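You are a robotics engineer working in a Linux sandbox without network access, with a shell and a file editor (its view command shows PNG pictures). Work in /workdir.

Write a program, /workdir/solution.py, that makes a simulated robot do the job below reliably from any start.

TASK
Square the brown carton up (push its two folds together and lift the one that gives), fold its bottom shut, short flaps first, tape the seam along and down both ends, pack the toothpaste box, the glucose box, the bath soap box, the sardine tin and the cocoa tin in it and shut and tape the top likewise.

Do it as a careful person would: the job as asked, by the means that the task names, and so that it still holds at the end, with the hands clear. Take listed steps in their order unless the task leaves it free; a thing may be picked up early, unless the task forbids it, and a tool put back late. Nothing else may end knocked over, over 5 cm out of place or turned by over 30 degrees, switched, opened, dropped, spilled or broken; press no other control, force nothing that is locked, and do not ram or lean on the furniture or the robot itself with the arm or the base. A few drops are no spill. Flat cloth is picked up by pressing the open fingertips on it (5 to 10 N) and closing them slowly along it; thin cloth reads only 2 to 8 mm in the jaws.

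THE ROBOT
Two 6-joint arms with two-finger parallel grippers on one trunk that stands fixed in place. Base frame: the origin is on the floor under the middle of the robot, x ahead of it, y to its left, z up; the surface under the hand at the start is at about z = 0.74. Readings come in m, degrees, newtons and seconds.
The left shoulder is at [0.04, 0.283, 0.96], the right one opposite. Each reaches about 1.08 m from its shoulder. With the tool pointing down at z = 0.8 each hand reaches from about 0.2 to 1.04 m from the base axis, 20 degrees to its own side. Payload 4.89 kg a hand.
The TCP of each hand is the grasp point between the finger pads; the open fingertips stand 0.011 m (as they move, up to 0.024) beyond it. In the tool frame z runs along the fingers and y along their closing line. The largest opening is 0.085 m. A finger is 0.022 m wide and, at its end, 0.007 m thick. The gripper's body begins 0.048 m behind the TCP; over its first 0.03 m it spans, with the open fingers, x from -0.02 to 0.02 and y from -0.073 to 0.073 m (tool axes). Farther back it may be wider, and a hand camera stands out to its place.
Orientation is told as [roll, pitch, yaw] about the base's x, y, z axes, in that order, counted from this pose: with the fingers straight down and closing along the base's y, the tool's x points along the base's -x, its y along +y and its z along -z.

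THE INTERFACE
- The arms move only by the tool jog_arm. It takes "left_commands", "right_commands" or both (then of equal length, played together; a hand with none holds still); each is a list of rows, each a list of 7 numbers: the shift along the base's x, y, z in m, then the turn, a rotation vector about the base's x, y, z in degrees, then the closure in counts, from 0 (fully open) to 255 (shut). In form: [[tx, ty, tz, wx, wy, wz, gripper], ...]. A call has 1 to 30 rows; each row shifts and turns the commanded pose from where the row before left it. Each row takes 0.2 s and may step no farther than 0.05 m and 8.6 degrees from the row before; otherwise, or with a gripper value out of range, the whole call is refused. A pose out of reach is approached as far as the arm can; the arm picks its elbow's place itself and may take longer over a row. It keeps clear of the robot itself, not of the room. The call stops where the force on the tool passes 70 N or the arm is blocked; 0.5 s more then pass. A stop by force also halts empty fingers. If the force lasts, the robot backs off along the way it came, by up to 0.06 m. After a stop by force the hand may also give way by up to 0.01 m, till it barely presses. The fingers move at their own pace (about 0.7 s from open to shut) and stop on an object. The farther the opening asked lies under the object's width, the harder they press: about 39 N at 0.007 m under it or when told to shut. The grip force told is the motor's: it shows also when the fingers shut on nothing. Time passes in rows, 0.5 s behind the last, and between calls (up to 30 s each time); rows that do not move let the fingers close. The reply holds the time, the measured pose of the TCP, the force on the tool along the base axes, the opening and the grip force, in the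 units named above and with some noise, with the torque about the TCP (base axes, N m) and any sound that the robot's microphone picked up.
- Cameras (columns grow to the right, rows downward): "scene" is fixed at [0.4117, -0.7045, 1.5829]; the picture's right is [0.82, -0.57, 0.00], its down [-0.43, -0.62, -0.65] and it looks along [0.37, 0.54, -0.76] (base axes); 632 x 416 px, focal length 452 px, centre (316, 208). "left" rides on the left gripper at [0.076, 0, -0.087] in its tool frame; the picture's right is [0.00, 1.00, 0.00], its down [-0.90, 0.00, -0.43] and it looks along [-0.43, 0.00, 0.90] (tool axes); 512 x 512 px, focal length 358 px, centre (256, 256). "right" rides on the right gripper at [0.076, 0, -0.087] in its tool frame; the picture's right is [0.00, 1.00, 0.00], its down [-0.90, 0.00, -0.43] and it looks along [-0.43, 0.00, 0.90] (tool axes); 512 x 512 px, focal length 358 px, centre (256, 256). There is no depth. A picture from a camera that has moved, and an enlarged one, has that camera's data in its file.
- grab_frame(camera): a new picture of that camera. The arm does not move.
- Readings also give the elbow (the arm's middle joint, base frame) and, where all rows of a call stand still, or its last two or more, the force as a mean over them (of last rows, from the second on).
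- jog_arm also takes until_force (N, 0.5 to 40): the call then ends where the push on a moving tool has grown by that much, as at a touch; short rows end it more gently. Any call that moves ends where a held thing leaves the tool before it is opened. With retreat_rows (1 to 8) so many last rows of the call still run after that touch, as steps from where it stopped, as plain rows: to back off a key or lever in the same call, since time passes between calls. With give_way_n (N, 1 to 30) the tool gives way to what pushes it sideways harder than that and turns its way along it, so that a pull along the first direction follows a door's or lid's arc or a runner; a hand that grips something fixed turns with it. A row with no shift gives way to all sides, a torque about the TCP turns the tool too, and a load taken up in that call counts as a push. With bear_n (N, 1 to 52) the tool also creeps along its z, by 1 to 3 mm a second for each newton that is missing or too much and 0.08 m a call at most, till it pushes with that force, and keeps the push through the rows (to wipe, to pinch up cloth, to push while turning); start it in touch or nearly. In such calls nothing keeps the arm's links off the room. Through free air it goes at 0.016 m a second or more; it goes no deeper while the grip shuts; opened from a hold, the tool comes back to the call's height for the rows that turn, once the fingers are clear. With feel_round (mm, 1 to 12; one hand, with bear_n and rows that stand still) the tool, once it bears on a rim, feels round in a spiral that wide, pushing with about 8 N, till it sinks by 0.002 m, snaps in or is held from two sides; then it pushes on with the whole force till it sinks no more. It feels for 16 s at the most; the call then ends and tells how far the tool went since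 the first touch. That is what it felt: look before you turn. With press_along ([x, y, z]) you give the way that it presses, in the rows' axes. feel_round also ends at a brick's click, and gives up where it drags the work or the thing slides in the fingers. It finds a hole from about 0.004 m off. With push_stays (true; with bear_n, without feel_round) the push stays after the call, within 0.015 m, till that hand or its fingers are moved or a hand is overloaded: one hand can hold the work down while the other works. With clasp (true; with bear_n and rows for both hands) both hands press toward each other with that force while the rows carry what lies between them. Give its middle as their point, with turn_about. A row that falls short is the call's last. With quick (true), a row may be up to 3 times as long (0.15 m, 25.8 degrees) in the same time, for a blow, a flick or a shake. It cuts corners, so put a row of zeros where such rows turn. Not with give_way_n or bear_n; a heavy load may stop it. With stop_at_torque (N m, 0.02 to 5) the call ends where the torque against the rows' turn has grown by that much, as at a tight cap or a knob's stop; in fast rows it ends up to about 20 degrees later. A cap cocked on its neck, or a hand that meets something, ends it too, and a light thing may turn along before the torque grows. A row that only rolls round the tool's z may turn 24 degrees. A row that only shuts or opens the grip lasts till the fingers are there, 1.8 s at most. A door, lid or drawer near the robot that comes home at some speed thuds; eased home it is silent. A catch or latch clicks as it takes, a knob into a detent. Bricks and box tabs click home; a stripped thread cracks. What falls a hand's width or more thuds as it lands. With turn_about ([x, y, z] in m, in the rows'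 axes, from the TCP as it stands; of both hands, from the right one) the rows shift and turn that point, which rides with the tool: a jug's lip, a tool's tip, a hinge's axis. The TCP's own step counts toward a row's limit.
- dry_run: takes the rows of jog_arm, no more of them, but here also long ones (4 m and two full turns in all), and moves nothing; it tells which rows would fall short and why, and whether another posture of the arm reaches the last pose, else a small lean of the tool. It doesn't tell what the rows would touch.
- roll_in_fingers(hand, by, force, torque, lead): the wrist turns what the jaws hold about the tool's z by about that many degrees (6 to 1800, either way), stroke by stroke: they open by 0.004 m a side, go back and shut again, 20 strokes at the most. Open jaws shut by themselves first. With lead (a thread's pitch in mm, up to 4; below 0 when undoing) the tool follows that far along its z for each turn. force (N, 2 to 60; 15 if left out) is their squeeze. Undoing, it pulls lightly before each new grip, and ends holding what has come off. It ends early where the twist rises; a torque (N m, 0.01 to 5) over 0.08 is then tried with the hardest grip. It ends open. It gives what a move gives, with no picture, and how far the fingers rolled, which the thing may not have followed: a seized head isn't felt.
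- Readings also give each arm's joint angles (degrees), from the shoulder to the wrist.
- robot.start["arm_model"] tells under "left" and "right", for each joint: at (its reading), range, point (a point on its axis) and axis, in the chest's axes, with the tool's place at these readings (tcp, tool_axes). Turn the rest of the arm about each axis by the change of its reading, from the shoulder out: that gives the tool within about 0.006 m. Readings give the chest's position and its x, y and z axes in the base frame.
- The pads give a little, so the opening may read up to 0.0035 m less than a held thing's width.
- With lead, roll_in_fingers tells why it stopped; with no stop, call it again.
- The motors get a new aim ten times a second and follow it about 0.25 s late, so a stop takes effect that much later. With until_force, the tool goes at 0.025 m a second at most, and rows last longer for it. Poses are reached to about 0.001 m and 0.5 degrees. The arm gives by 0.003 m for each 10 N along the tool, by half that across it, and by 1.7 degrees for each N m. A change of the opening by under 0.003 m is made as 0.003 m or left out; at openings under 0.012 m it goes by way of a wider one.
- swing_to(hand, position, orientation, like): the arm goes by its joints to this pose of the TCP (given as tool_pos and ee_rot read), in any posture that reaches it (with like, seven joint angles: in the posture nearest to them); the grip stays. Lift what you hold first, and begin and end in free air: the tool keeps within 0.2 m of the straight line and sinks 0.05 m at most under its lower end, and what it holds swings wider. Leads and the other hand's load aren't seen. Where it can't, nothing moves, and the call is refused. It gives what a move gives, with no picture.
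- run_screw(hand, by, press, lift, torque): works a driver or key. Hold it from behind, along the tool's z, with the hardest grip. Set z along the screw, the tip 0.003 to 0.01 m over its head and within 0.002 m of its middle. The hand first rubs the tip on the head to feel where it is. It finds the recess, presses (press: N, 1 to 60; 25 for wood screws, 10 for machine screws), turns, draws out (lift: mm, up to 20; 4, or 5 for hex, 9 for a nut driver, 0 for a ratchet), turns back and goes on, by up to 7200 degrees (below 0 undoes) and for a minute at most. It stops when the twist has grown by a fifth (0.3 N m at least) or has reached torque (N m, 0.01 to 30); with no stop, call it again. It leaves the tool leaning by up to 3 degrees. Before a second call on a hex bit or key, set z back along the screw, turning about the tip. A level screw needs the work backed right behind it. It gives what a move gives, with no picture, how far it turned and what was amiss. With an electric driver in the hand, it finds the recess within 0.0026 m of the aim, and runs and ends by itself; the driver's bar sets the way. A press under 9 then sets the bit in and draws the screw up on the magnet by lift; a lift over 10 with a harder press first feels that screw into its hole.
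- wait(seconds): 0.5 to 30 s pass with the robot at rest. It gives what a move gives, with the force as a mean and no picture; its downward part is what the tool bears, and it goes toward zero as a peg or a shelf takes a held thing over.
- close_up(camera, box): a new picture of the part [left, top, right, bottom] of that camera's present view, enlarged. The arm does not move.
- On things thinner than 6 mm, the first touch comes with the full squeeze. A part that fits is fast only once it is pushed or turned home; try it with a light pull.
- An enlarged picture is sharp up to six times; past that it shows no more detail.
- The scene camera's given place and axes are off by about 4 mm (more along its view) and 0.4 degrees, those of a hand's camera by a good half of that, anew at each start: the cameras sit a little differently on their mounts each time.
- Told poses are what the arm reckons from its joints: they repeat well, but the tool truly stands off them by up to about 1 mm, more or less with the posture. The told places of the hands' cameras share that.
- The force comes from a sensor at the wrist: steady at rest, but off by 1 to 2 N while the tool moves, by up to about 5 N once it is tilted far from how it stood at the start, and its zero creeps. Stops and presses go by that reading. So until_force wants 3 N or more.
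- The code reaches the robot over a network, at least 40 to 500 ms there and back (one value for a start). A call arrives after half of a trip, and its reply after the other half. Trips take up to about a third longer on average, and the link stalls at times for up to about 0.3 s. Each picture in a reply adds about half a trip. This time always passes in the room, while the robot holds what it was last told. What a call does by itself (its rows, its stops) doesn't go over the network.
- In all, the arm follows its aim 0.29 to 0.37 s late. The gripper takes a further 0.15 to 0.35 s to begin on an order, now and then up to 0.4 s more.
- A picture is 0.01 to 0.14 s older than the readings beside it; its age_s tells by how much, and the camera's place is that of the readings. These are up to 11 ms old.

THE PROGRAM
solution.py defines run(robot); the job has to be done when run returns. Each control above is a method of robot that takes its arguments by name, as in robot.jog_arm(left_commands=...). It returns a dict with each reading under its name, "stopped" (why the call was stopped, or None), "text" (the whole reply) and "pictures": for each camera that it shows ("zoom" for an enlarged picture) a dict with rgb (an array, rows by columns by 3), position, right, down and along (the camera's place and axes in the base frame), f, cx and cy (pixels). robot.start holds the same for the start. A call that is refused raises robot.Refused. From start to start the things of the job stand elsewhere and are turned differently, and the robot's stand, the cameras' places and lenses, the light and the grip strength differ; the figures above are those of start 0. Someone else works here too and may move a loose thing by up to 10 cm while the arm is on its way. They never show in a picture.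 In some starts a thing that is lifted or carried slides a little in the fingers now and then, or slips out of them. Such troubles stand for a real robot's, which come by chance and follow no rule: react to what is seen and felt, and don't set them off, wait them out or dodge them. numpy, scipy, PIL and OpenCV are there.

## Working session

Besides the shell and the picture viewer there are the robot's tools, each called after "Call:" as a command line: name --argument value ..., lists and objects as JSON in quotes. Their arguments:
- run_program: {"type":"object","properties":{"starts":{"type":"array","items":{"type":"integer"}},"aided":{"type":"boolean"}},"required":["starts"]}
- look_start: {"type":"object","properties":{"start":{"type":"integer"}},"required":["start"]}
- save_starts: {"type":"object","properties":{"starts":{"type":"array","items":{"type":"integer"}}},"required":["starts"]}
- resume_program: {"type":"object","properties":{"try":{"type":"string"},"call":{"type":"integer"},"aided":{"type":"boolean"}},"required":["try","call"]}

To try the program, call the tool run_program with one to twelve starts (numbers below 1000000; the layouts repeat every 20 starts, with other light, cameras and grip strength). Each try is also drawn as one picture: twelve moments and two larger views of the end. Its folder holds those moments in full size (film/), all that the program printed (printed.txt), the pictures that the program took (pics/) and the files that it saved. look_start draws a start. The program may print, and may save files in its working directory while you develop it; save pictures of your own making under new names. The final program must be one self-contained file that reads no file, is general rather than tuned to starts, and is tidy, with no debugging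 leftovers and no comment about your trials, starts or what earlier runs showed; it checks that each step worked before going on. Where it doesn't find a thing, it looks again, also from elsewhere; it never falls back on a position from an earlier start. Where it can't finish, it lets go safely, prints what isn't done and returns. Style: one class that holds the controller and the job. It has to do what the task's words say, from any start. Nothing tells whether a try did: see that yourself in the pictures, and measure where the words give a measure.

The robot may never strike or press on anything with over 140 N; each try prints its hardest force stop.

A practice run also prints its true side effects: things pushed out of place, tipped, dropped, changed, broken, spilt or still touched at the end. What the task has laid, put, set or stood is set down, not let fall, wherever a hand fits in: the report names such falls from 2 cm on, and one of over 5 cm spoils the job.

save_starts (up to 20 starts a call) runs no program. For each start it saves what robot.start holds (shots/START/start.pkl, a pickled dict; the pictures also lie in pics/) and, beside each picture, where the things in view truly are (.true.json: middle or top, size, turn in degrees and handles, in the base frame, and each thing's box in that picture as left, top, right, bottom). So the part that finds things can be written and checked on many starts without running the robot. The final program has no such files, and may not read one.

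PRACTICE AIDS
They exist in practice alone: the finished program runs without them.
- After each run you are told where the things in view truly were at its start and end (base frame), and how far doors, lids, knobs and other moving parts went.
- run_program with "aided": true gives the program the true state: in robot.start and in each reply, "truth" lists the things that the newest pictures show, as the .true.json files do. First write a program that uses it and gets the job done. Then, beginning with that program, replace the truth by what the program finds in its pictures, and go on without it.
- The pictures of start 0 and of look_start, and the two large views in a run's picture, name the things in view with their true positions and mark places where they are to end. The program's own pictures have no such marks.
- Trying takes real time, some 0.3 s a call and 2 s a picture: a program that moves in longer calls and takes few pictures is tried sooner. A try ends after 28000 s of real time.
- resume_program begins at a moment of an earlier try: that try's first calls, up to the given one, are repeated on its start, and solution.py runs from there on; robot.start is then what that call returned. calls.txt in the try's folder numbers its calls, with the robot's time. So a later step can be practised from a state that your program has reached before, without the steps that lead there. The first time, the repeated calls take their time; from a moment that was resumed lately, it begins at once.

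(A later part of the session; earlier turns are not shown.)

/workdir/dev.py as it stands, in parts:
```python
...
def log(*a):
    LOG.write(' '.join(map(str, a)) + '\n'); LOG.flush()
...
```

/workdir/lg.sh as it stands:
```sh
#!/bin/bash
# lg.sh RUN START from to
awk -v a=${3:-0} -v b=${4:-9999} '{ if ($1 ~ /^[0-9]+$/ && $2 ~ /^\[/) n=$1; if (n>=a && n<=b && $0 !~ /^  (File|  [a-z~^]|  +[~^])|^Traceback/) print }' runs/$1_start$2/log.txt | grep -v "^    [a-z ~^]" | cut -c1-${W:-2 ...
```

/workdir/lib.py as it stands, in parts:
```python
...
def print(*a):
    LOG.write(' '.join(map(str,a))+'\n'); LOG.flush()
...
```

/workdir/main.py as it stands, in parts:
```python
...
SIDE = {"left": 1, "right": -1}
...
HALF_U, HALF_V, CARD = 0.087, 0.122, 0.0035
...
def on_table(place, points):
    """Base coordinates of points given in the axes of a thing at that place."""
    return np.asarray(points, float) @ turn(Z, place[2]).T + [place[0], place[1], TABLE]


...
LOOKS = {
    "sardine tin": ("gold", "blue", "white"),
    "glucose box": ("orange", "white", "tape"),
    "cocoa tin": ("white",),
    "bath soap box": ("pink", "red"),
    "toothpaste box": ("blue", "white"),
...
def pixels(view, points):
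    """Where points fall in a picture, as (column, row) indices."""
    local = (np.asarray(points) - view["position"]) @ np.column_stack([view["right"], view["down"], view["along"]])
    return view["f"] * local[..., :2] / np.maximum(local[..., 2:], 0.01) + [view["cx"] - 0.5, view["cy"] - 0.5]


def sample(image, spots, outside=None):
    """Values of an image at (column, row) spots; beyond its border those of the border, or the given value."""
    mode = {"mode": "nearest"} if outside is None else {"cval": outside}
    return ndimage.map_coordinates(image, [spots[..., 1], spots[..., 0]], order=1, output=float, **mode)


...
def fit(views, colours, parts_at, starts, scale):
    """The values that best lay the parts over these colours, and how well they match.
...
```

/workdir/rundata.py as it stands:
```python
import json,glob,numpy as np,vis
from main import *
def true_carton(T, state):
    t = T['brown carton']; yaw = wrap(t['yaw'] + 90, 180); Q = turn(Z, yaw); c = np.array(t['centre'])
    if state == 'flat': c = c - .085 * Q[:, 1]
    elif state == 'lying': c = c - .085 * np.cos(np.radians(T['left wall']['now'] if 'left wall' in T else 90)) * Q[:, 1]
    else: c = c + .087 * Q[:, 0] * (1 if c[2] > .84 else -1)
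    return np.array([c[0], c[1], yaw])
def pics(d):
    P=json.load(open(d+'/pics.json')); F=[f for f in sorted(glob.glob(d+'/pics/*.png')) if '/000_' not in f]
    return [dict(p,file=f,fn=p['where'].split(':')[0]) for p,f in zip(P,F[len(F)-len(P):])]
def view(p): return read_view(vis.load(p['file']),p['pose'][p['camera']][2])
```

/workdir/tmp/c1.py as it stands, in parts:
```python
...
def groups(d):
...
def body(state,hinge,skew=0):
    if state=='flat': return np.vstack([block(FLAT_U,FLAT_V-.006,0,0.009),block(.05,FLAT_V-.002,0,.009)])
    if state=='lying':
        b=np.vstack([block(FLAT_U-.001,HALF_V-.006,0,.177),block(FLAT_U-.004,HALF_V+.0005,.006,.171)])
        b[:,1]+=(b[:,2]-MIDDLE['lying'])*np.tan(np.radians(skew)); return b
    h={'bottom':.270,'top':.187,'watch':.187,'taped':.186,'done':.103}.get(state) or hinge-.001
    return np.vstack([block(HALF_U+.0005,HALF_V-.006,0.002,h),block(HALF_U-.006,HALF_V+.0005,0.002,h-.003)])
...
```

View /workdir/tmp/m.png

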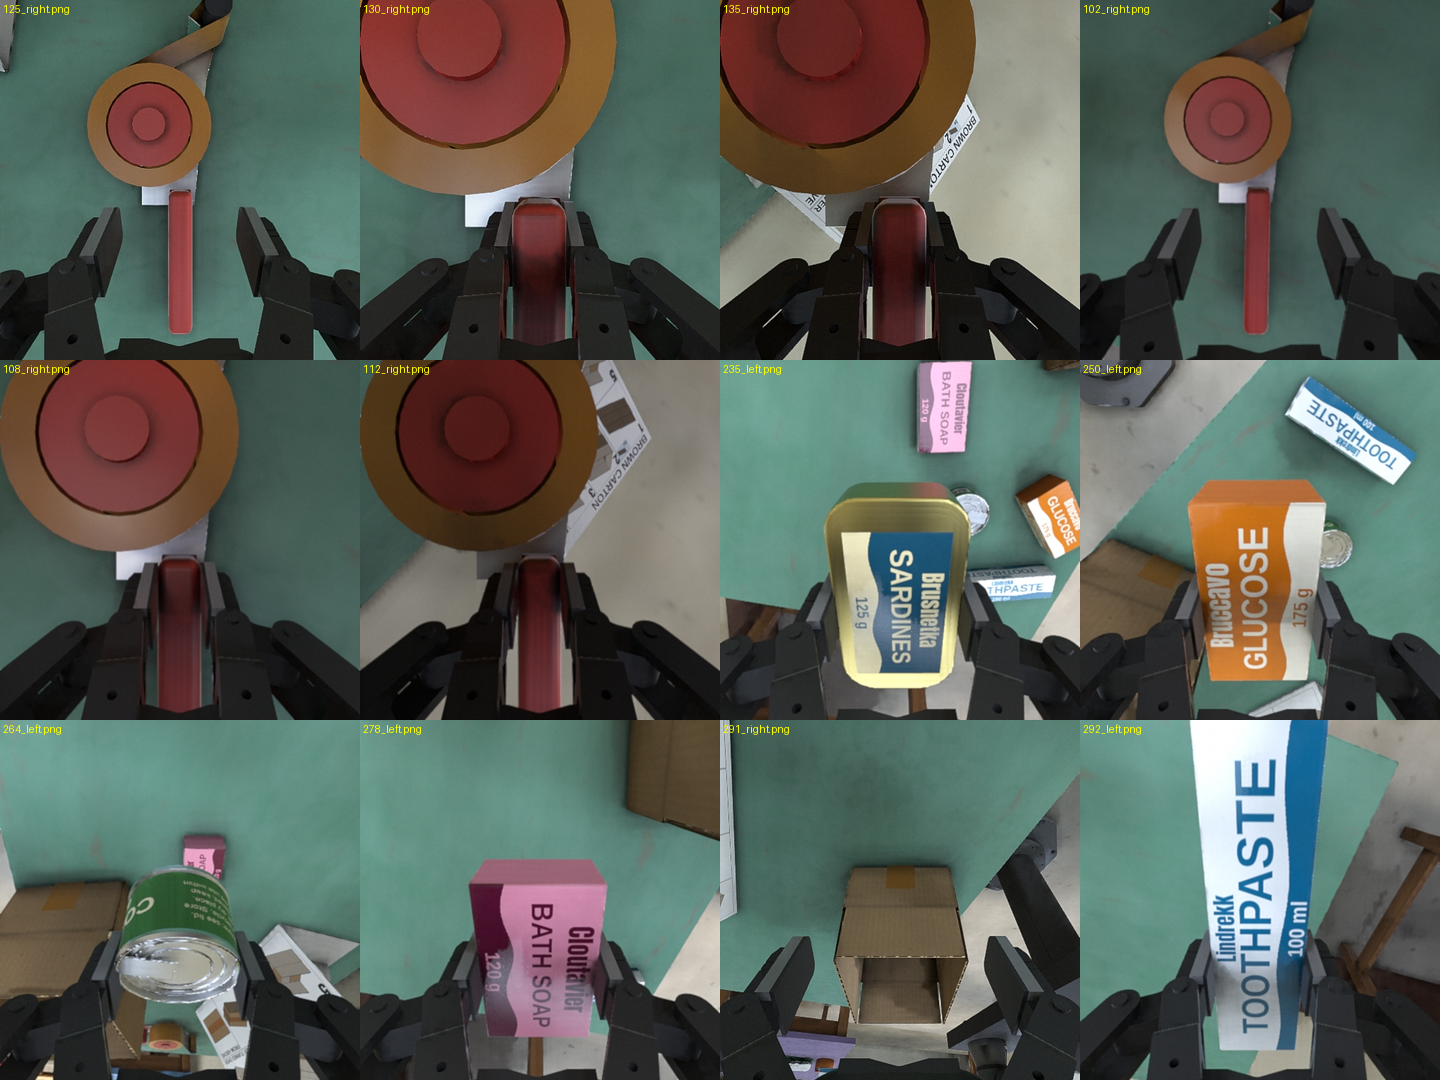

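```bash
cd /workdir && ./lg.sh 022 0 108 158 | sed -E 's/L\([0-9,-]+\) F\(([-0-9.,]+)\) w[0-9]+/L\1/; s/ (bbf|fbf|lbf|rbf|btf|ftf|ltf|rtf)=(9[01]|89)//g' | cut -c1-170; echo; ./lg.sh 022 0 290 351 | sed -E 's/L\([0-9,-]+\) F\(([-0-9.,]+)\) w[0-9]+/L\1/; s/ (bbf|fbf|lbf|rbf|btf|ftf|ltf|rtf)=(9[01]|89)//g' | cut -c1-170
```

```text
109 [204] tape_seam:792 L0.3,0.2,26.1 R(749,-439,956) F(2.7,-1.5,-4.6) w22 M0.28  C(553,-187,876)y22t90
110 [204] press:427 L0.0,0.6,26.5 R(748,-436,955) F(3.0,-1.6,-4.2) w22 M0.33  C(553,-187,876)y22t90
111 [206] press:427 L-0.3,0.6,26.2 R(748,-435,956) F(3.1,-2.3,-4.8) w22 M0.32  C(553,-187,876)y22t90
112 [206] press:427 L-0.2,1.0,26.5 R(747,-434,955) F(3.9,-5.0,-3.9) w22 M0.29  C(553,-187,876)y22t90
113 [208] press:427 L-0.3,1.0,26.7 R(747,-434,956) F(5.5,-7.3,-3.6) w22 M0.44  C(553,-187,876)y22t90
114 [209] roll:766 L-0.1,1.0,26.4 R(747,-433,969) F(4.7,-5.0,-5.1) w22 M0.44 ## heard: rip C(553,-187,876)y22t90
115 [210] roll:766 L-0.7,2.0,26.5 R(746,-432,983) F(4.8,-6.9,-5.2) w22 M0.50 ## heard: rip C(553,-187,877)y22t90
116 [211] roll:766 L-0.9,2.8,26.5 R(746,-432,997) F(4.9,-6.3,-5.3) w22 M0.55  C(552,-186,877)y22t90
117 [212] roll:766 L-1.3,3.9,26.5 R(746,-431,1011) F(4.9,-6.9,-4.8) w22 M0.63 ## heard: rip C(552,-186,877)y22t90
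118 [216] tape_seam:798 L0.5,0.5,26.6 R(663,-225,1121) F(2.1,-1.2,-2.8) w22 M0.48  C(553,-187,876)y22t90 ftf=4
119 [217] tape_seam:801 L0.3,0.5,26.7 R(661,-220,1121) F(2.2,-1.1,-1.6) w22 M0.46  C(553,-187,876)y22t90 ftf=4
120 [218] press:427 L0.6,0.6,26.6 R(660,-220,1120) F(2.0,-0.9,4.2) w22 M0.33 ## heard: rip C(553,-187,876)y22t90 ftf=4
121 [219] press:427 L0.3,0.7,26.7 R(660,-221,1119) F(2.5,-2.0,4.9) w22 M0.28  C(553,-187,876)y22t90 ftf=4
122 [220] roll:766 L0.7,0.2,26.6 R(652,-201,1120) F(2.2,-2.4,5.4) w22 M0.32  C(553,-187,876)y22t90 ftf=4
123 [222] roll:766 L0.5,0.6,26.9 R(642,-176,1120) F(2.0,-2.2,5.9) w22 M0.35 ## heard: rip C(553,-187,876)y22t90 ftf=4
124 [223] roll:766 L0.5,0.5,26.5 R(632,-150,1120) F(2.2,-2.0,5.6) w22 M0.35 ## heard: rip C(553,-187,876)y22t90 ftf=4
125 [224] roll:766 L0.2,0.3,26.8 R(621,-125,1120) F(2.7,-2.2,6.0) w22 M0.37 ## heard: rip C(553,-187,876)y22t90 ftf=4
126 [228] corner_hold:777 L-0.2,1.2,2.3 R(622,-124,1120) F(2.0,-0.9,8.3) w22 M0.29 ## heard: rip C(553,-184,876)y22t90
127 [229] press:427 L-1.3,1.5,11.1 R(622,-124,1120) F(2.0,-1.1,7.9) w22 M0.25  C(553,-184,876)y22t90
128 [230] press:427 L-2.3,1.4,18.1 R(622,-124,1120) F(2.3,-1.0,7.8) w22 M0.24  C(553,-184,876)y22t90
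129 [231] press:427 L-2.6,1.2,20.3 R(622,-124,1120) F(2.7,-0.9,7.8) w22 M0.22  C(553,-184,876)y22t90
130 [232] roll:766 L-1.5,0.9,20.1 R(612,-99,1120) F(2.2,-2.2,7.8) w22 M0.47 ## heard: rip C(554,-184,876)y22t90
131 [234] roll:766 L-1.5,1.2,19.9 R(601,-74,1120) F(2.0,-2.2,5.3) w22 M0.35 ## heard: rip C(554,-184,876)y22t90
132 [235] roll:766 L-1.5,1.4,20.2 R(591,-49,1120) F(1.5,-2.1,4.9) w22 M0.28 ## heard: rip C(554,-184,876)y22t90
133 [236] roll:766 L-1.2,1.0,19.7 R(581,-23,1120) F(2.5,-2.6,8.0) w22 M0.45 ## heard: rip C(554,-184,876)y22t90
134 [238] roll:766 L-1.2,1.5,20.0 R(571,2,1120) F(2.2,-2.3,5.7) w22 M0.36 ## heard: rip C(554,-184,876)y22t90
135 [242] tape_seam:807 L-1.4,1.6,20.5 R(522,125,1024) F(3.0,-0.9,-0.7) w22 M0.77  C(554,-184,876)y22t90
136 [243] tape_seam:809 L-1.1,1.7,20.3 R(523,126,1017) F(2.6,-0.6,-0.6) w22 M0.79  C(554,-184,876)y22t90
137 [244] press:427 L-1.6,1.4,20.5 R(523,124,1017) F(3.0,-0.8,-0.7) w22 M0.79  C(554,-184,876)y22t90
138 [245] press:427 L-1.1,0.9,20.4 R(524,122,1017) F(1.6,2.6,-0.8) w22 M0.94  C(554,-184,876)y22t90
139 [246] press:427 L-1.1,0.9,20.2 R(524,122,1017) F(1.6,3.5,-0.8) w22 M1.01 ## heard: rip C(554,-184,876)y22t90
140 [246] press:427 L-1.2,1.1,20.3 R(523,122,1017) F(1.6,3.3,-0.9) w22 M1.00  C(554,-184,876)y22t90
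141 [247] press:427 L-1.0,0.7,20.1 R(523,121,1017) F(1.3,4.7,-1.0) w22 M1.05  C(554,-184,876)y22t90
142 [248] roll:766 L0.1,0.5,20.4 R(524,121,1003) F(0.4,5.4,0.6) w22 M1.08 ## heard: rip C(554,-184,876)y22t90
143 [250] roll:766 L-0.1,0.8,20.2 R(524,121,988) F(1.3,4.2,-0.3) w22 M1.10  C(554,-184,876)y22t90
144 [251] roll:766 L-0.3,0.4,20.3 R(524,121,975) F(0.5,6.2,0.8) w22 M1.17 ## heard: rip C(554,-184,876)y22t90
145 [252] roll:766 L0.0,0.6,20.4 R(524,121,961) F(0.7,3.7,-0.1) w22 M1.06  C(554,-185,876)y22t90
146 [254] tape_seam:815 L-0.2,1.1,20.7 R(549,59,1028) F(1.2,2.3,-2.0) w22 M0.91 ## heard: snap C(554,-185,876)y22t90
147 [256] tape_seam:816 L-0.7,0.8,20.3 R(543,71,1043) F(2.5,-1.5,-2.7) w22 M0.52  C(554,-185,876)y22t90
148 [257] tape_seam:818 L-0.5,1.1,20.2 R(545,70,1071) F(1.5,-1.2,-3.5) w22 M0.38  C(554,-185,876)y22t90
149 [260] leave_seam:822 L1.1,-0.6,-1.4  btf=2 C(556,-184,876)y22t90
150 [264] leave_seam:823 R(720,-364,1152) F(2.1,-1.0,-3.8) w22 M0.30  C(556,-184,876)y22t90
151 [270] return_gun:755 R(756,-536,1071) F(0.0,-0.6,-4.0) w22 M0.21  C(556,-184,876)y22t90
152 [273] return_gun:755 R(809,-647,1071) F(-0.2,-0.3,-3.9) w22 M0.24  C(556,-184,876)y22t90
153 [276] return_gun:757 R(809,-647,781) F(-0.1,-0.8,-3.9) w22 M0.24  C(556,-184,876)y22t90
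154 [278] return_gun:758 R(810,-647,769) F(0.0,-0.8,-1.5) w22 M0.24 STOP row 5 (right hand): the force on the tool changed by as much as   C(556,-184,876)y22t90
155 [280] return_gun:759 R(810,-647,769) F(0.2,-0.4,0.6) w61  C(556,-184,876)y22t90
156 [282] return_gun:760 R(809,-649,898) F(-0.4,-0.7,-0.3) w61  C(556,-184,876)y22t90
157 [288] find_carton:457 L0.6,-0.1,0.1 R(744,-449,1031) F(0.2,-1.2,-0.8) w85  C(556,-184,876)y22t90
158 [292] find_carton:457 L0.5,-0.2,-0.4 R(716,-360,1041) F(0.6,-0.7,-1.5) w85  C(556,-184,876)y22t90
   carton taped [ 0.6367 -0.1514 22.    ] was [ 0.6327 -0.1544 22.    ]

291 [568] tape_seam:792 L0.3,-1.3,15.1 R(748,-440,874) F(2.9,-1.9,-4.4) w22 M0.35  C(718,-122,792)y21t90
292 [569] press:427 L0.3,-1.2,15.2 R(747,-438,873) F(2.9,-1.2,-4.1) w22 M0.29  C(718,-122,792)y21t90
293 [570] press:427 L0.4,-1.4,15.3 R(746,-435,874) F(2.7,-1.8,-4.4) w22 M0.32  C(718,-122,792)y21t90
294 [571] press:427 L0.1,-0.8,14.9 R(745,-433,873) F(3.4,-2.8,-4.1) w22 M0.29  C(718,-122,792)y21t90
295 [572] press:427 L0.0,-0.5,15.2 R(745,-432,874) F(5.1,-6.5,-4.1) w22 M0.46 ## heard: rip C(718,-122,792)y21t90
296 [573] press:427 L0.3,-0.3,15.4 R(745,-432,874) F(5.5,-7.6,-3.7) w22 M0.49  C(718,-122,792)y21t90
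297 [574] press:427 L-0.1,-0.5,15.1 R(745,-431,874) F(5.7,-8.8,-3.7) w22 M0.55  C(718,-122,792)y21t90
298 [575] roll:766 L0.5,-0.7,15.1 R(744,-431,887) F(4.9,-6.6,-5.4) w22 M0.61 ## heard: snap, rip C(718,-122,792)y21t90
299 [576] roll:766 L0.0,-0.2,15.3 R(744,-430,901) F(5.2,-7.8,-5.4) w22 M0.76 ## heard: rip C(718,-122,792)y21t90
300 [577] roll:766 L-0.1,-0.4,15.5 R(744,-430,915) F(5.4,-8.3,-5.7) w22 M0.78  C(718,-122,792)y21t90
301 [578] roll:766 L0.4,-0.9,15.0 R(744,-430,929) F(5.5,-7.9,-4.6) w22 M0.70 ## heard: rip C(718,-122,792)y21t90
302 [583] tape_seam:798 L0.0,-0.6,15.6 R(666,-225,1039) F(2.3,-1.6,-3.0) w22 M0.49  C(718,-122,792)y21t90
303 [584] tape_seam:801 L0.5,-1.2,14.9 R(664,-219,1038) F(1.5,-1.5,-2.5) w22 M0.51  C(718,-122,792)y21t90
304 [585] press:427 L0.3,-0.5,15.6 R(663,-219,1036) F(1.3,-0.9,-2.1) w22 M0.52  C(718,-122,792)y21t90
305 [586] press:427 L0.3,-0.7,15.2 R(663,-220,1034) F(2.7,-2.6,0.7) w22 M0.34  C(718,-122,792)y21t90
306 [586] press:427 L0.4,-0.5,15.4 R(663,-220,1032) F(2.6,-3.2,1.6) w22 M0.39 ## heard: rip C(718,-122,792)y21t90
307 [588] press:427 L-0.2,-0.2,15.8 R(664,-220,1031) F(3.4,-3.6,1.2) w22 M0.44  C(718,-122,792)y21t90
308 [588] press:427 L0.4,-0.6,15.3 R(664,-220,1029) F(3.0,-4.8,2.1) w22 M0.58  C(718,-122,792)y21t90
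309 [589] press:427 L0.2,-0.6,15.1 R(664,-220,1029) F(2.9,-4.9,3.1) w22 M0.63  C(718,-122,792)y21t90
310 [590] press:427 L0.5,-0.4,15.2 R(664,-220,1029) F(2.5,-4.6,4.6) w22 M0.66  C(718,-122,792)y21t90
311 [591] press:427 L0.4,-0.6,14.9 R(663,-220,1028) F(2.8,-5.0,5.4) w22 M0.72  C(718,-122,792)y21t90
312 [592] roll:766 L1.1,-1.4,14.6 R(656,-200,1031) F(2.4,-2.8,10.3) w23 M0.80  C(718,-122,792)y21t90
313 [594] roll:766 L0.8,-1.1,14.7 R(646,-174,1032) F(2.8,-2.5,8.6) w23 M0.56 ## heard: rip C(718,-122,792)y21t90
314 [595] roll:766 L0.8,-0.9,15.0 R(636,-148,1032) F(2.0,-2.2,6.6) w23 M0.36 ## heard: rip C(718,-122,792)y21t90
315 [596] roll:766 L0.7,-0.9,14.8 R(627,-123,1032) F(2.5,-2.8,7.7) w23 M0.45 ## heard: rip C(718,-122,792)y21t90
316 [600] corner_hold:777 L0.7,-1.2,-0.8 R(627,-123,1032) F(1.7,-1.7,8.2) w23 M0.31  C(718,-122,792)y21t90
317 [601] press:427 L-0.8,-0.8,0.2 R(627,-123,1032) F(2.0,-1.8,7.7) w23 M0.35  C(718,-122,792)y21t90
318 [602] press:427 L-1.9,-0.5,6.4 R(627,-123,1032) F(2.0,-2.0,7.6) w23 M0.36  C(718,-122,792)y21t90
319 [603] press:427 L-3.8,-0.3,15.2 R(626,-123,1032) F(2.4,-1.9,6.8) w23 M0.37  C(718,-122,792)y21t90
320 [604] press:427 L-3.6,1.8,17.6 R(626,-123,1032) F(2.6,-1.9,6.6) w23 M0.38  C(718,-122,792)y21t90
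321 [605] roll:766 L-3.5,1.4,17.3 R(617,-98,1032) F(2.1,-2.7,6.5) w23 M0.35 ## heard: rip C(718,-122,792)y21t90
322 [607] roll:766 L-3.6,1.4,17.4 R(606,-72,1032) F(2.7,-2.3,6.8) w23 M0.37 ## heard: rip C(718,-122,792)y21t90
323 [608] roll:766 L-3.4,1.6,17.4 R(597,-46,1032) F(2.4,-2.2,5.3) w23 M0.27 ## heard: rip C(718,-122,792)y21t90
324 [609] roll:766 L-3.3,1.5,17.5 R(587,-21,1032) F(2.8,-2.4,7.2) w23 M0.41 ## heard: rip C(718,-122,792)y21t90
325 [611] roll:766 L-3.4,1.4,17.6 R(576,4,1033) F(2.2,-1.8,5.0) w23 M0.25 ## heard: rip C(718,-122,792)y21t90
326 [614] tape_seam:807 L-3.6,1.2,17.7 R(530,128,940) F(2.4,-0.7,-0.7) w22 M0.79  C(718,-122,792)y21t90
327 [615] tape_seam:809 L-3.6,1.7,17.8 R(529,128,934) F(2.7,-0.4,-0.9) w22 M0.77  C(718,-122,792)y21t90
328 [616] press:427 L-3.3,1.8,18.1 R(530,127,934) F(2.5,-0.7,-0.6) w22 M0.80  C(718,-122,792)y21t90
329 [617] press:427 L-3.4,1.5,17.7 R(531,125,934) F(1.7,2.2,-0.4) w22 M0.93 ## heard: rip C(718,-122,792)y21t90
330 [618] press:427 L-3.2,1.4,17.8 R(531,125,934) F(1.2,3.3,-0.4) w22 M1.02  C(718,-122,792)y21t90
331 [619] press:427 L-3.3,1.4,17.5 R(531,124,934) F(1.0,4.0,-0.8) w22 M1.04  C(718,-122,792)y21t90
332 [620] press:427 L-2.9,0.9,17.8 R(531,124,934) F(0.9,3.8,-0.7) w22 M1.05  C(718,-122,792)y21t90
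333 [621] press:427 L-3.1,1.1,17.6 R(531,124,934) F(1.1,4.4,-0.5) w22 M1.08  C(719,-122,792)y21t90
334 [622] press:427 L-2.9,0.8,17.8 R(531,123,934) F(0.6,5.7,-0.3) w22 M1.21  C(719,-122,792)y21t90
335 [623] roll:766 L-3.0,0.5,17.6 R(532,124,920) F(1.2,4.2,-0.2) w22 M1.26 ## heard: rip C(719,-122,792)y21t90
336 [624] roll:766 L-2.8,0.8,17.8 R(532,123,906) F(0.3,5.5,0.4) w22 M1.30  C(719,-122,792)y21t90
337 [625] roll:766 L-2.8,0.4,17.8 R(531,123,892) F(0.2,5.6,0.5) w22 M1.32 ## heard: rip C(719,-122,792)y21t90
338 [626] roll:766 L-2.8,0.3,17.8 R(531,123,878) F(0.0,6.0,-0.2) w22 M1.27 ## heard: snap, rip C(719,-122,792)y21t90
339 [629] tape_seam:815 L-3.5,2.2,18.2 R(556,60,945) F(0.8,1.7,-3.1) w22 M1.03 ## heard: rip, snap C(719,-122,792)y21t90
340 [630] tape_seam:816 L-3.6,1.8,17.9 R(551,73,960) F(1.5,-1.2,-3.0) w22 M0.47  C(719,-122,792)y21t90
341 [631] tape_seam:818 L-3.7,2.0,17.8 R(552,72,988) F(1.4,-1.3,-3.4) w22 M0.41  C(719,-122,792)y21t90
342 [634] leave_seam:822 L0.9,-1.4,-1.2  C(719,-122,792)y21t90
343 [638] leave_seam:823 R(720,-366,1070) F(2.1,-1.7,-3.5) w22 M0.37  C(719,-122,792)y21t90
344 [644] return_gun:755 R(753,-539,1069) F(0.0,-0.8,-4.1) w22 M0.24  C(719,-122,792)y21t90
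345 [646] return_gun:755 R(813,-648,1069) F(0.0,-0.5,-3.5) w22 M0.30  C(719,-122,792)y21t90
346 [649] return_gun:757 R(813,-647,779) F(0.0,-0.7,-3.3) w22 M0.32  C(719,-122,792)y21t90
347 [650] return_gun:758 R(813,-647,769) F(-0.3,-0.7,-2.0) w22 M0.15 STOP row 5 (right hand): the force on the tool changed by as much as   C(719,-122,792)y21t90
348 [652] return_gun:759 R(813,-647,769) F(-0.4,-0.6,0.6) w61  C(719,-122,792)y21t90
349 [653] return_gun:760 R(813,-646,897) F(-0.1,-1.0,0.1) w61  C(719,-122,792)y21t90
350 [660] find_carton:457 L0.9,-0.9,-1.0 R(740,-432,954) F(0.8,-0.9,-0.9) w85  C(719,-122,792)y21t90
351 [663] find_carton:457 L0.8,-0.9,-0.1 R(715,-357,961) F(0.8,-0.6,-1.2) w85  C(719,-122,792)y21t90
   carton done [ 0.6378 -0.1532 21.    ] was [ 0.6368 -0.1532 21.    ]
```

```bash
cd /workdir && cat > tmp/c4.py <<'EOF'
import sys; sys.path.insert(0,'.'); sys.path.insert(0,'tmp')
from c1 import *
np.set_printoptions(precision=2,suppress=True,linewidth=220)
for d in '022_start0 022_start7 022_start14'.split():
    for state,G in groups(d):
        if state not in ('taped','done','shut') or (state=='shut' and d!='022_start0'): continue
        V=[view(p) for p in G]; h=G[0]['hinge']
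        val,q=fit(V,LOOKS['carton'],lambda p:[on_table(p,body(state,h))],[[np.array(G[0]['carton'])]],(.01,.01,4))
        for v,p in zip(V,G):
            s=SIDE[p['camera']]
            L=np.log(cv2.GaussianBlur(v['rgb'].astype(np.float32),(0,0),1.5)+4); b=L[...,0]-L[...,2]
            path=np.array([(0,s*HALF_V,h-z) for z in np.arange(.07,0.005,-.01)]+[(0,s*a,h) for a in np.arange(.11,-.11,-.02)])
            g=lambda u: sample(b,pixels(v,on_table(val,path+[u,0,0])))
            print(d[9:],state,p['camera'][0],(g(.012)+g(-.012)-g(.045)-g(-.045))/2)
EOF
OMP_NUM_THREADS=1 python3 tmp/c4.py
```

```text
0 shut r [ 0.   -0.01 -0.01 -0.01 -0.01 -0.   -0.   -0.   -0.01 -0.01 -0.01 -0.01 -0.01  0.    0.    0.    0.   -0.  ]
0 taped l [0.   0.1  0.53 0.54 0.54 0.52 0.52 0.67 0.7  0.73 0.73 0.7  0.65 0.6  0.56 0.53 0.5  0.49]
0 taped r [-0.    0.19  0.67  0.68  0.7   0.71  0.73  0.28  0.3   0.34  0.33  0.28  0.2   0.11  0.04  0.01  0.   -0.01]
0 shut r [ 0.56  0.58  0.47  0.01  0.    0.   -0.01 -0.   -0.01  0.   -0.01 -0.   -0.01  0.    0.01 -0.    0.   -0.01]
0 done l [0.52 0.54 0.53 0.52 0.54 0.54 0.58 0.66 0.7  0.72 0.72 0.67 0.63 0.58 0.55 0.51 0.48 0.45]
0 done r [ 0.66  0.67  0.66  0.68  0.66  0.68  0.69  0.28  0.31  0.36  0.38  0.33  0.23  0.14  0.07  0.03  0.   -0.01]
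7 taped l [0.01 0.18 0.48 0.49 0.48 0.47 0.49 0.75 0.76 0.78 0.77 0.72 0.66 0.59 0.55 0.53 0.49 0.46]
7 taped r [-0.01  0.26  0.71  0.74  0.7   0.74  0.73  0.25  0.25  0.32  0.34  0.32  0.24  0.13  0.08  0.04  0.04  0.04]
14 taped l [0.   0.29 0.5  0.49 0.5  0.48 0.49 0.7  0.74 0.75 0.74 0.68 0.63 0.58 0.53 0.49 0.44 0.38]
14 taped r [-0.    0.33  0.65  0.64  0.62  0.63  0.66  0.12  0.17  0.25  0.28  0.26  0.2   0.13  0.07  0.04  0.03  0.01]
```

```bash
cd /workdir && grep -h -o ".\{0,120\}out of reach.\{0,200\}" runs/*/log.txt runs/*/printed.txt | head -4; cat mock.py | head -90
```

```text
081] e[ 28 108 129] 12d F[-0.8,0.1,-1.1] |R [ 0.6049 -0.6076  0.9907] e[ -9 -94 112] 30d F[-1.5,-0.3,0.7] ## right hand out of reach, approached as far as the arm can: row 9 (row 9: joint 6 at its end (1 is at the shoulder); short by 0.012 m and 7.0 degrees)
] e[ 28 117 128] 12d F[-0.8,0.3,-1.2] |R [ 0.6029 -0.594   0.991 ] e[  -9 -111  112] 31d F[-0.8,-0.3,0.0] ## right hand out of reach, approached as far as the arm can: row 3 (row 3: joint 6 at its end (1 is at the shoulder); short by 0.009 m and 1.0 degrees)
 e[ 26 103 204] 79d F[-0.9,-0.3,-1.3] |R [ 0.5982 -0.5872  1.0248] e[  -5 -133  187] 99d F[-1.1,-0.1,0.0] ## right hand out of reach, approached as far as the arm can: row 3 (row 3: joint 6 at its end (1 is at the shoulder); short by 0.009 m and 1.0 degrees)
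1] e[ 27 103 203] 56d F[-3.4,1.1,-1.0] |R [ 0.5928 -0.6141  1.019 ] e[  -4 -134  187] 70d F[0.4,-1.4,2.3] ## right hand out of reach, approached as far as the arm can: row 10 (row 10: the arm can't take that pose from this posture; short by 0.001 m and 6.0 degrees)
import sys,pickle,collections,numpy as np
import ik as K
import main as M
from main import *
from scipy.spatial import cKDTree
np.set_printoptions(precision=3, suppress=True, linewidth=200)
S=pickle.load(open('tmp/survey.pkl','rb'))
def where():
    f=sys._getframe(2)
    while f.f_code.co_name in('move','fly','follow','<dictcomp>','<listcomp>','set_opening','travel','jog_arm','press','roll'): f=f.f_back
    return f'{f.f_code.co_name}:{f.f_lineno}'
def sdf(B,c,A,h): q=np.abs((B[:,:3]-c)@A)-h; return np.linalg.norm(np.maximum(q,0),axis=1)+np.minimum(q.max(1),0)-B[:,3]
def part(b,p,R): return '[%.2f,%.2f,%.2f r%.2f]'%(*((b[:3]-p)@R),b[3])
class Robot:
    def __init__(s,L):
        s.P={'left':(np.array([.58,.2,1.03]),down(0)),'right':(np.array([.52,-.21,1.07]),down(0))}; s.w={'left':OPEN,'right':OPEN}; s.t=0; s.L=L
        s.start=s.read(); s.bad={}; s.j6={'left':0,'right':0}; s.calls=0; s.B={}
        F=L['fixed']; s.leaf=None
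        if 'carton leaflet' in L['T']: s.leaf=L['T']['carton leaflet']+[0,0,90]
        else:
            G=F[(F[:,0]<F[:,0].min()+.03)] if len(F) else None; F=F[(F[:,1]>-.7)&(F[:,1]<.2)&(F[:,0]>L['near']+.38)]; G=F[F[:,0]<F[:,0].min()+.025]; s.leaf=np.array([F[:,0].min()+.0965,(G[:,1].min()+G[:,1].max())/2,0])
        s.leafpts=on_table(s.leaf,[(u,v,z) for z in np.linspace(0,.265,22) for u in(-.0965+z*.55,.0965-z*.1) for v in np.linspace(-.21,.21,30)]+[(u,v,z) for z in np.linspace(0,.25,15) for u in np.linspace(-.0965+z*.55,.0965,8) for v in(-.21,.21)]); s.leaft=cKDTree(s.leafpts)
    def read(s):
        r={'stopped':None,'text':'snap','time_s':s.t}
        for h,(p,R) in s.P.items(): r.update({h+'_tool_pos':p.copy(),h+'_ee_rot':Rotation.from_matrix(R@down(0).T).as_euler('xyz',degrees=True),h+'_wrist_force':[0,0,0],h+'_grip_width':s.w[h]})
        return r
    def note(s,w,k,v,lim):
        if v<lim: key=(s.job.phase,w,k); s.bad[key]=min(s.bad.get(key,9e9),v)
    def jog_arm(s,left_commands=None,right_commands=None,until_force=None):
        C={h:c for h,c in(('left',left_commands),('right',right_commands)) if c}; w=where(); n=len(next(iter(C.values()))); s.t+=.7+.2*n; s.calls+=1; j=s.job
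        assert n<=30
        for i in range(n):
            for h,c in C.items():
                r=np.array(c[i]); assert np.linalg.norm(r[:3])<=.05 and np.linalg.norm(r[3:6])<=8.6,(w,r)
                if until_force: s.t+=max(0,np.linalg.norm(r[:3])/.025-.2)/len(C)
                s.P[h]=(s.P[h][0]+r[:3],turn(r[3:6],1)@s.P[h][1]); s.w[h]=float(np.interp(r[6],[0,140,200,255],[OPEN,.038,.02,0]))
            if i%2 and i<n-1: continue
            for h in SIDE:
                if h not in C and h in s.B: continue
                p,R=s.P[h]; gun=None; held=h=='right' and j.gun_in_hand
                if held: G=R@(turn(Y,-25)@down(180)).T; gun=(K.GUN-GUN_GRIP)@G.T+p
                q,slack,B=K.whole(SIDE[h],p,R,max(s.w[h],.022 if held else 0),gun); s.B[h]=B
                if h not in C: continue
                H=h[0].upper(); s.note(w,H+' reach',slack*1000,4); s.note(w,H+' j3',164-q[2],3); s.note(w,H+' j4',q[3]+66,5); s.note(w,H+' j5',min(q[4],180-q[4]),14)
                s.j6[h]+=wrap(q[5]-s.j6[h]); s.note(w,H+' j6',175-abs(s.j6[h]),4)
                far=np.linalg.norm(B[:,:3]-p,axis=1)>.062
                if gun is not None and p[2]<.8: far&=B[:,2]>.8
                on=far&(B[:,0]+B[:,3]>s.L['near'])
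                s.note(w,H+' table'+(part(B[on][(B[on,2]-B[on,3]).argmin()],p,R) if on.any() else ''),(B[on,2]-B[on,3]).min()*1000-740 if on.any() else 99,10)
                near=np.linalg.norm(B[:,:3]-p,axis=1)<.4
                s.note(w,H+' beam',sdf(B[near],np.array([.04,0,.78]),np.eye(3),np.array([.10,.5,.05])).min()*1000,5)
                s.note(w,H+' leaf',(s.leaft.query(B[:,:3],distance_upper_bound=.1)[0]-B[:,3]).min()*1000,15)
                if j.places and not j.gun_in_hand and not w.startswith(('take_gun','return_gun')):
                    s.note(w,H+' gun',(cKDTree(on_table(j.places['tape gun'],K.GUN)).query(B[:,:3],distance_upper_bound=.1)[0]-B[:,3]).min()*1000,5)
                for nme in GOODS:
                    if nme in j.places and nme!=j.current:
                        l,ww,hh=GOODS[nme][0]; k=.85 if nme==ROUND else 1; s.note(w,H+' '+nme[:4],sdf(B,on_table(j.places[nme],[0,0,hh/2]),turn(Z,j.places[nme][2]),np.array([l*k,ww*k,hh])/2).min()*1000,3)
                if j.box is not None and not w.startswith(('tip_over','fold_flaps','square_up','pinch')):
                    hu,hv,ht,hollow=j.box; d=sdf(B[far],j.at(0,0,ht/2),j.axes(),np.array([hu,hv,ht/2]))
                    if hollow: d=np.maximum(d,-sdf(B[far],j.at(0,0,ht),j.axes(),np.array([hu-.0035,hv-.0035,ht-.007]))-2*B[far,3])
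                    s.note(w,H+' carton'+str(j.current)[:4]+part(B[far][d.argmin()],p,R),d.min()*1000,-8 if held and w.startswith('tape_seam') else 4)
            s.note(w,'arms',K.gap(s.B['left'],s.B['right'])[0]*1000,12) if np.linalg.norm(s.P['left'][0]-s.P['right'][0])<.5 else 0
        return s.read()
    def wait(s,seconds): s.t+=seconds; return s.read()
class Job(CartonPacker):
    phase='start'; current=None; box=None; moved=()
    def picture(s,c): s.robot.t+=.3
    def see_survey(s,v): L=s.robot.L; s.carton=L['carton'].copy(); s.places={k:v.copy() for k,v in L['places'].items()}; s.near_edge,s.left_edge,s.fixed=L['near'],L['left'],L['fixed']
    def see_carton(s,state,v):
        s.box={'flat':None,'lying':(.137,.124,.177,0),'bottom':(.089,.124,.273,1),'shut':(.089,.124,(s.hinge or 0)+.002,0),'taped':(.089,.124,.189,0),'top':(.089,.124,.191,1),'done':(.089,.124,.107,0)}[state]
        if state!='shut': s.phase=state
    def see_thing(s,n,v): pass
    def press(s,d,force,far,rest=None): g=.004+force/3000; s.move({h:[shifted(s.aim[h],g*w)] for h,w in d.items()}); s.robot.t+=2; return dict.fromkeys(d,g)
    def roll(s,path,inward,force,rest,depth):
        for st in path: s.move({'right':[shifted(s.roller_pose(*st),.002*inward)]},step=.012)
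        return .002
    def pinch_flap(s,h): s.set_opening(h,SHUT)
    def holds_gun(s): s.gun_in_hand=True; return True
    def return_gun(s): super().return_gun()
    def set_opening(s,h,o):
        super().set_opening(h,o)
        if h=='right' and o>0: s.gun_in_hand=None
    def width(s,h): return GOODS[s.current][0][1]
    def take_good(s,n,*a): s.current=n; super().take_good(n,*a)
    def approach_good(s,n,*a): s.current=None; return super().approach_good(n,*a)
    def move_good(s,n,k,st,g): s.current=n; a=s.places[n]; super().move_good(n,k,st,g); s.moved+=(f"{n[:4]}{'' if g else '-drag'}{(s.places[n]-a)[:2]}",)
    def slide_flat(s,g): s.moved+=(f'flat{g-s.carton}',); super().slide_flat(g)
    def force(s,h): w=where(); s.k=getattr(s,'k',0)+1; return (SIDE[h]*s.axes()[:,1]*(12 if np.linalg.norm(s.aim['left'][0]-s.aim['right'][0])<.275 else 0)) if w.startswith(('tip_over','<genexpr>')) else np.array([0,0,9. if s.aim['right'][0][2]<.888 else 0])
    def move(s,ways,step=.045,sweep=8.4,guard=None):
        if guard==6 and step==.005: super().move({'right':[shifted(s.aim['right'],.016*s.axes()[:,1])]}); return True
```

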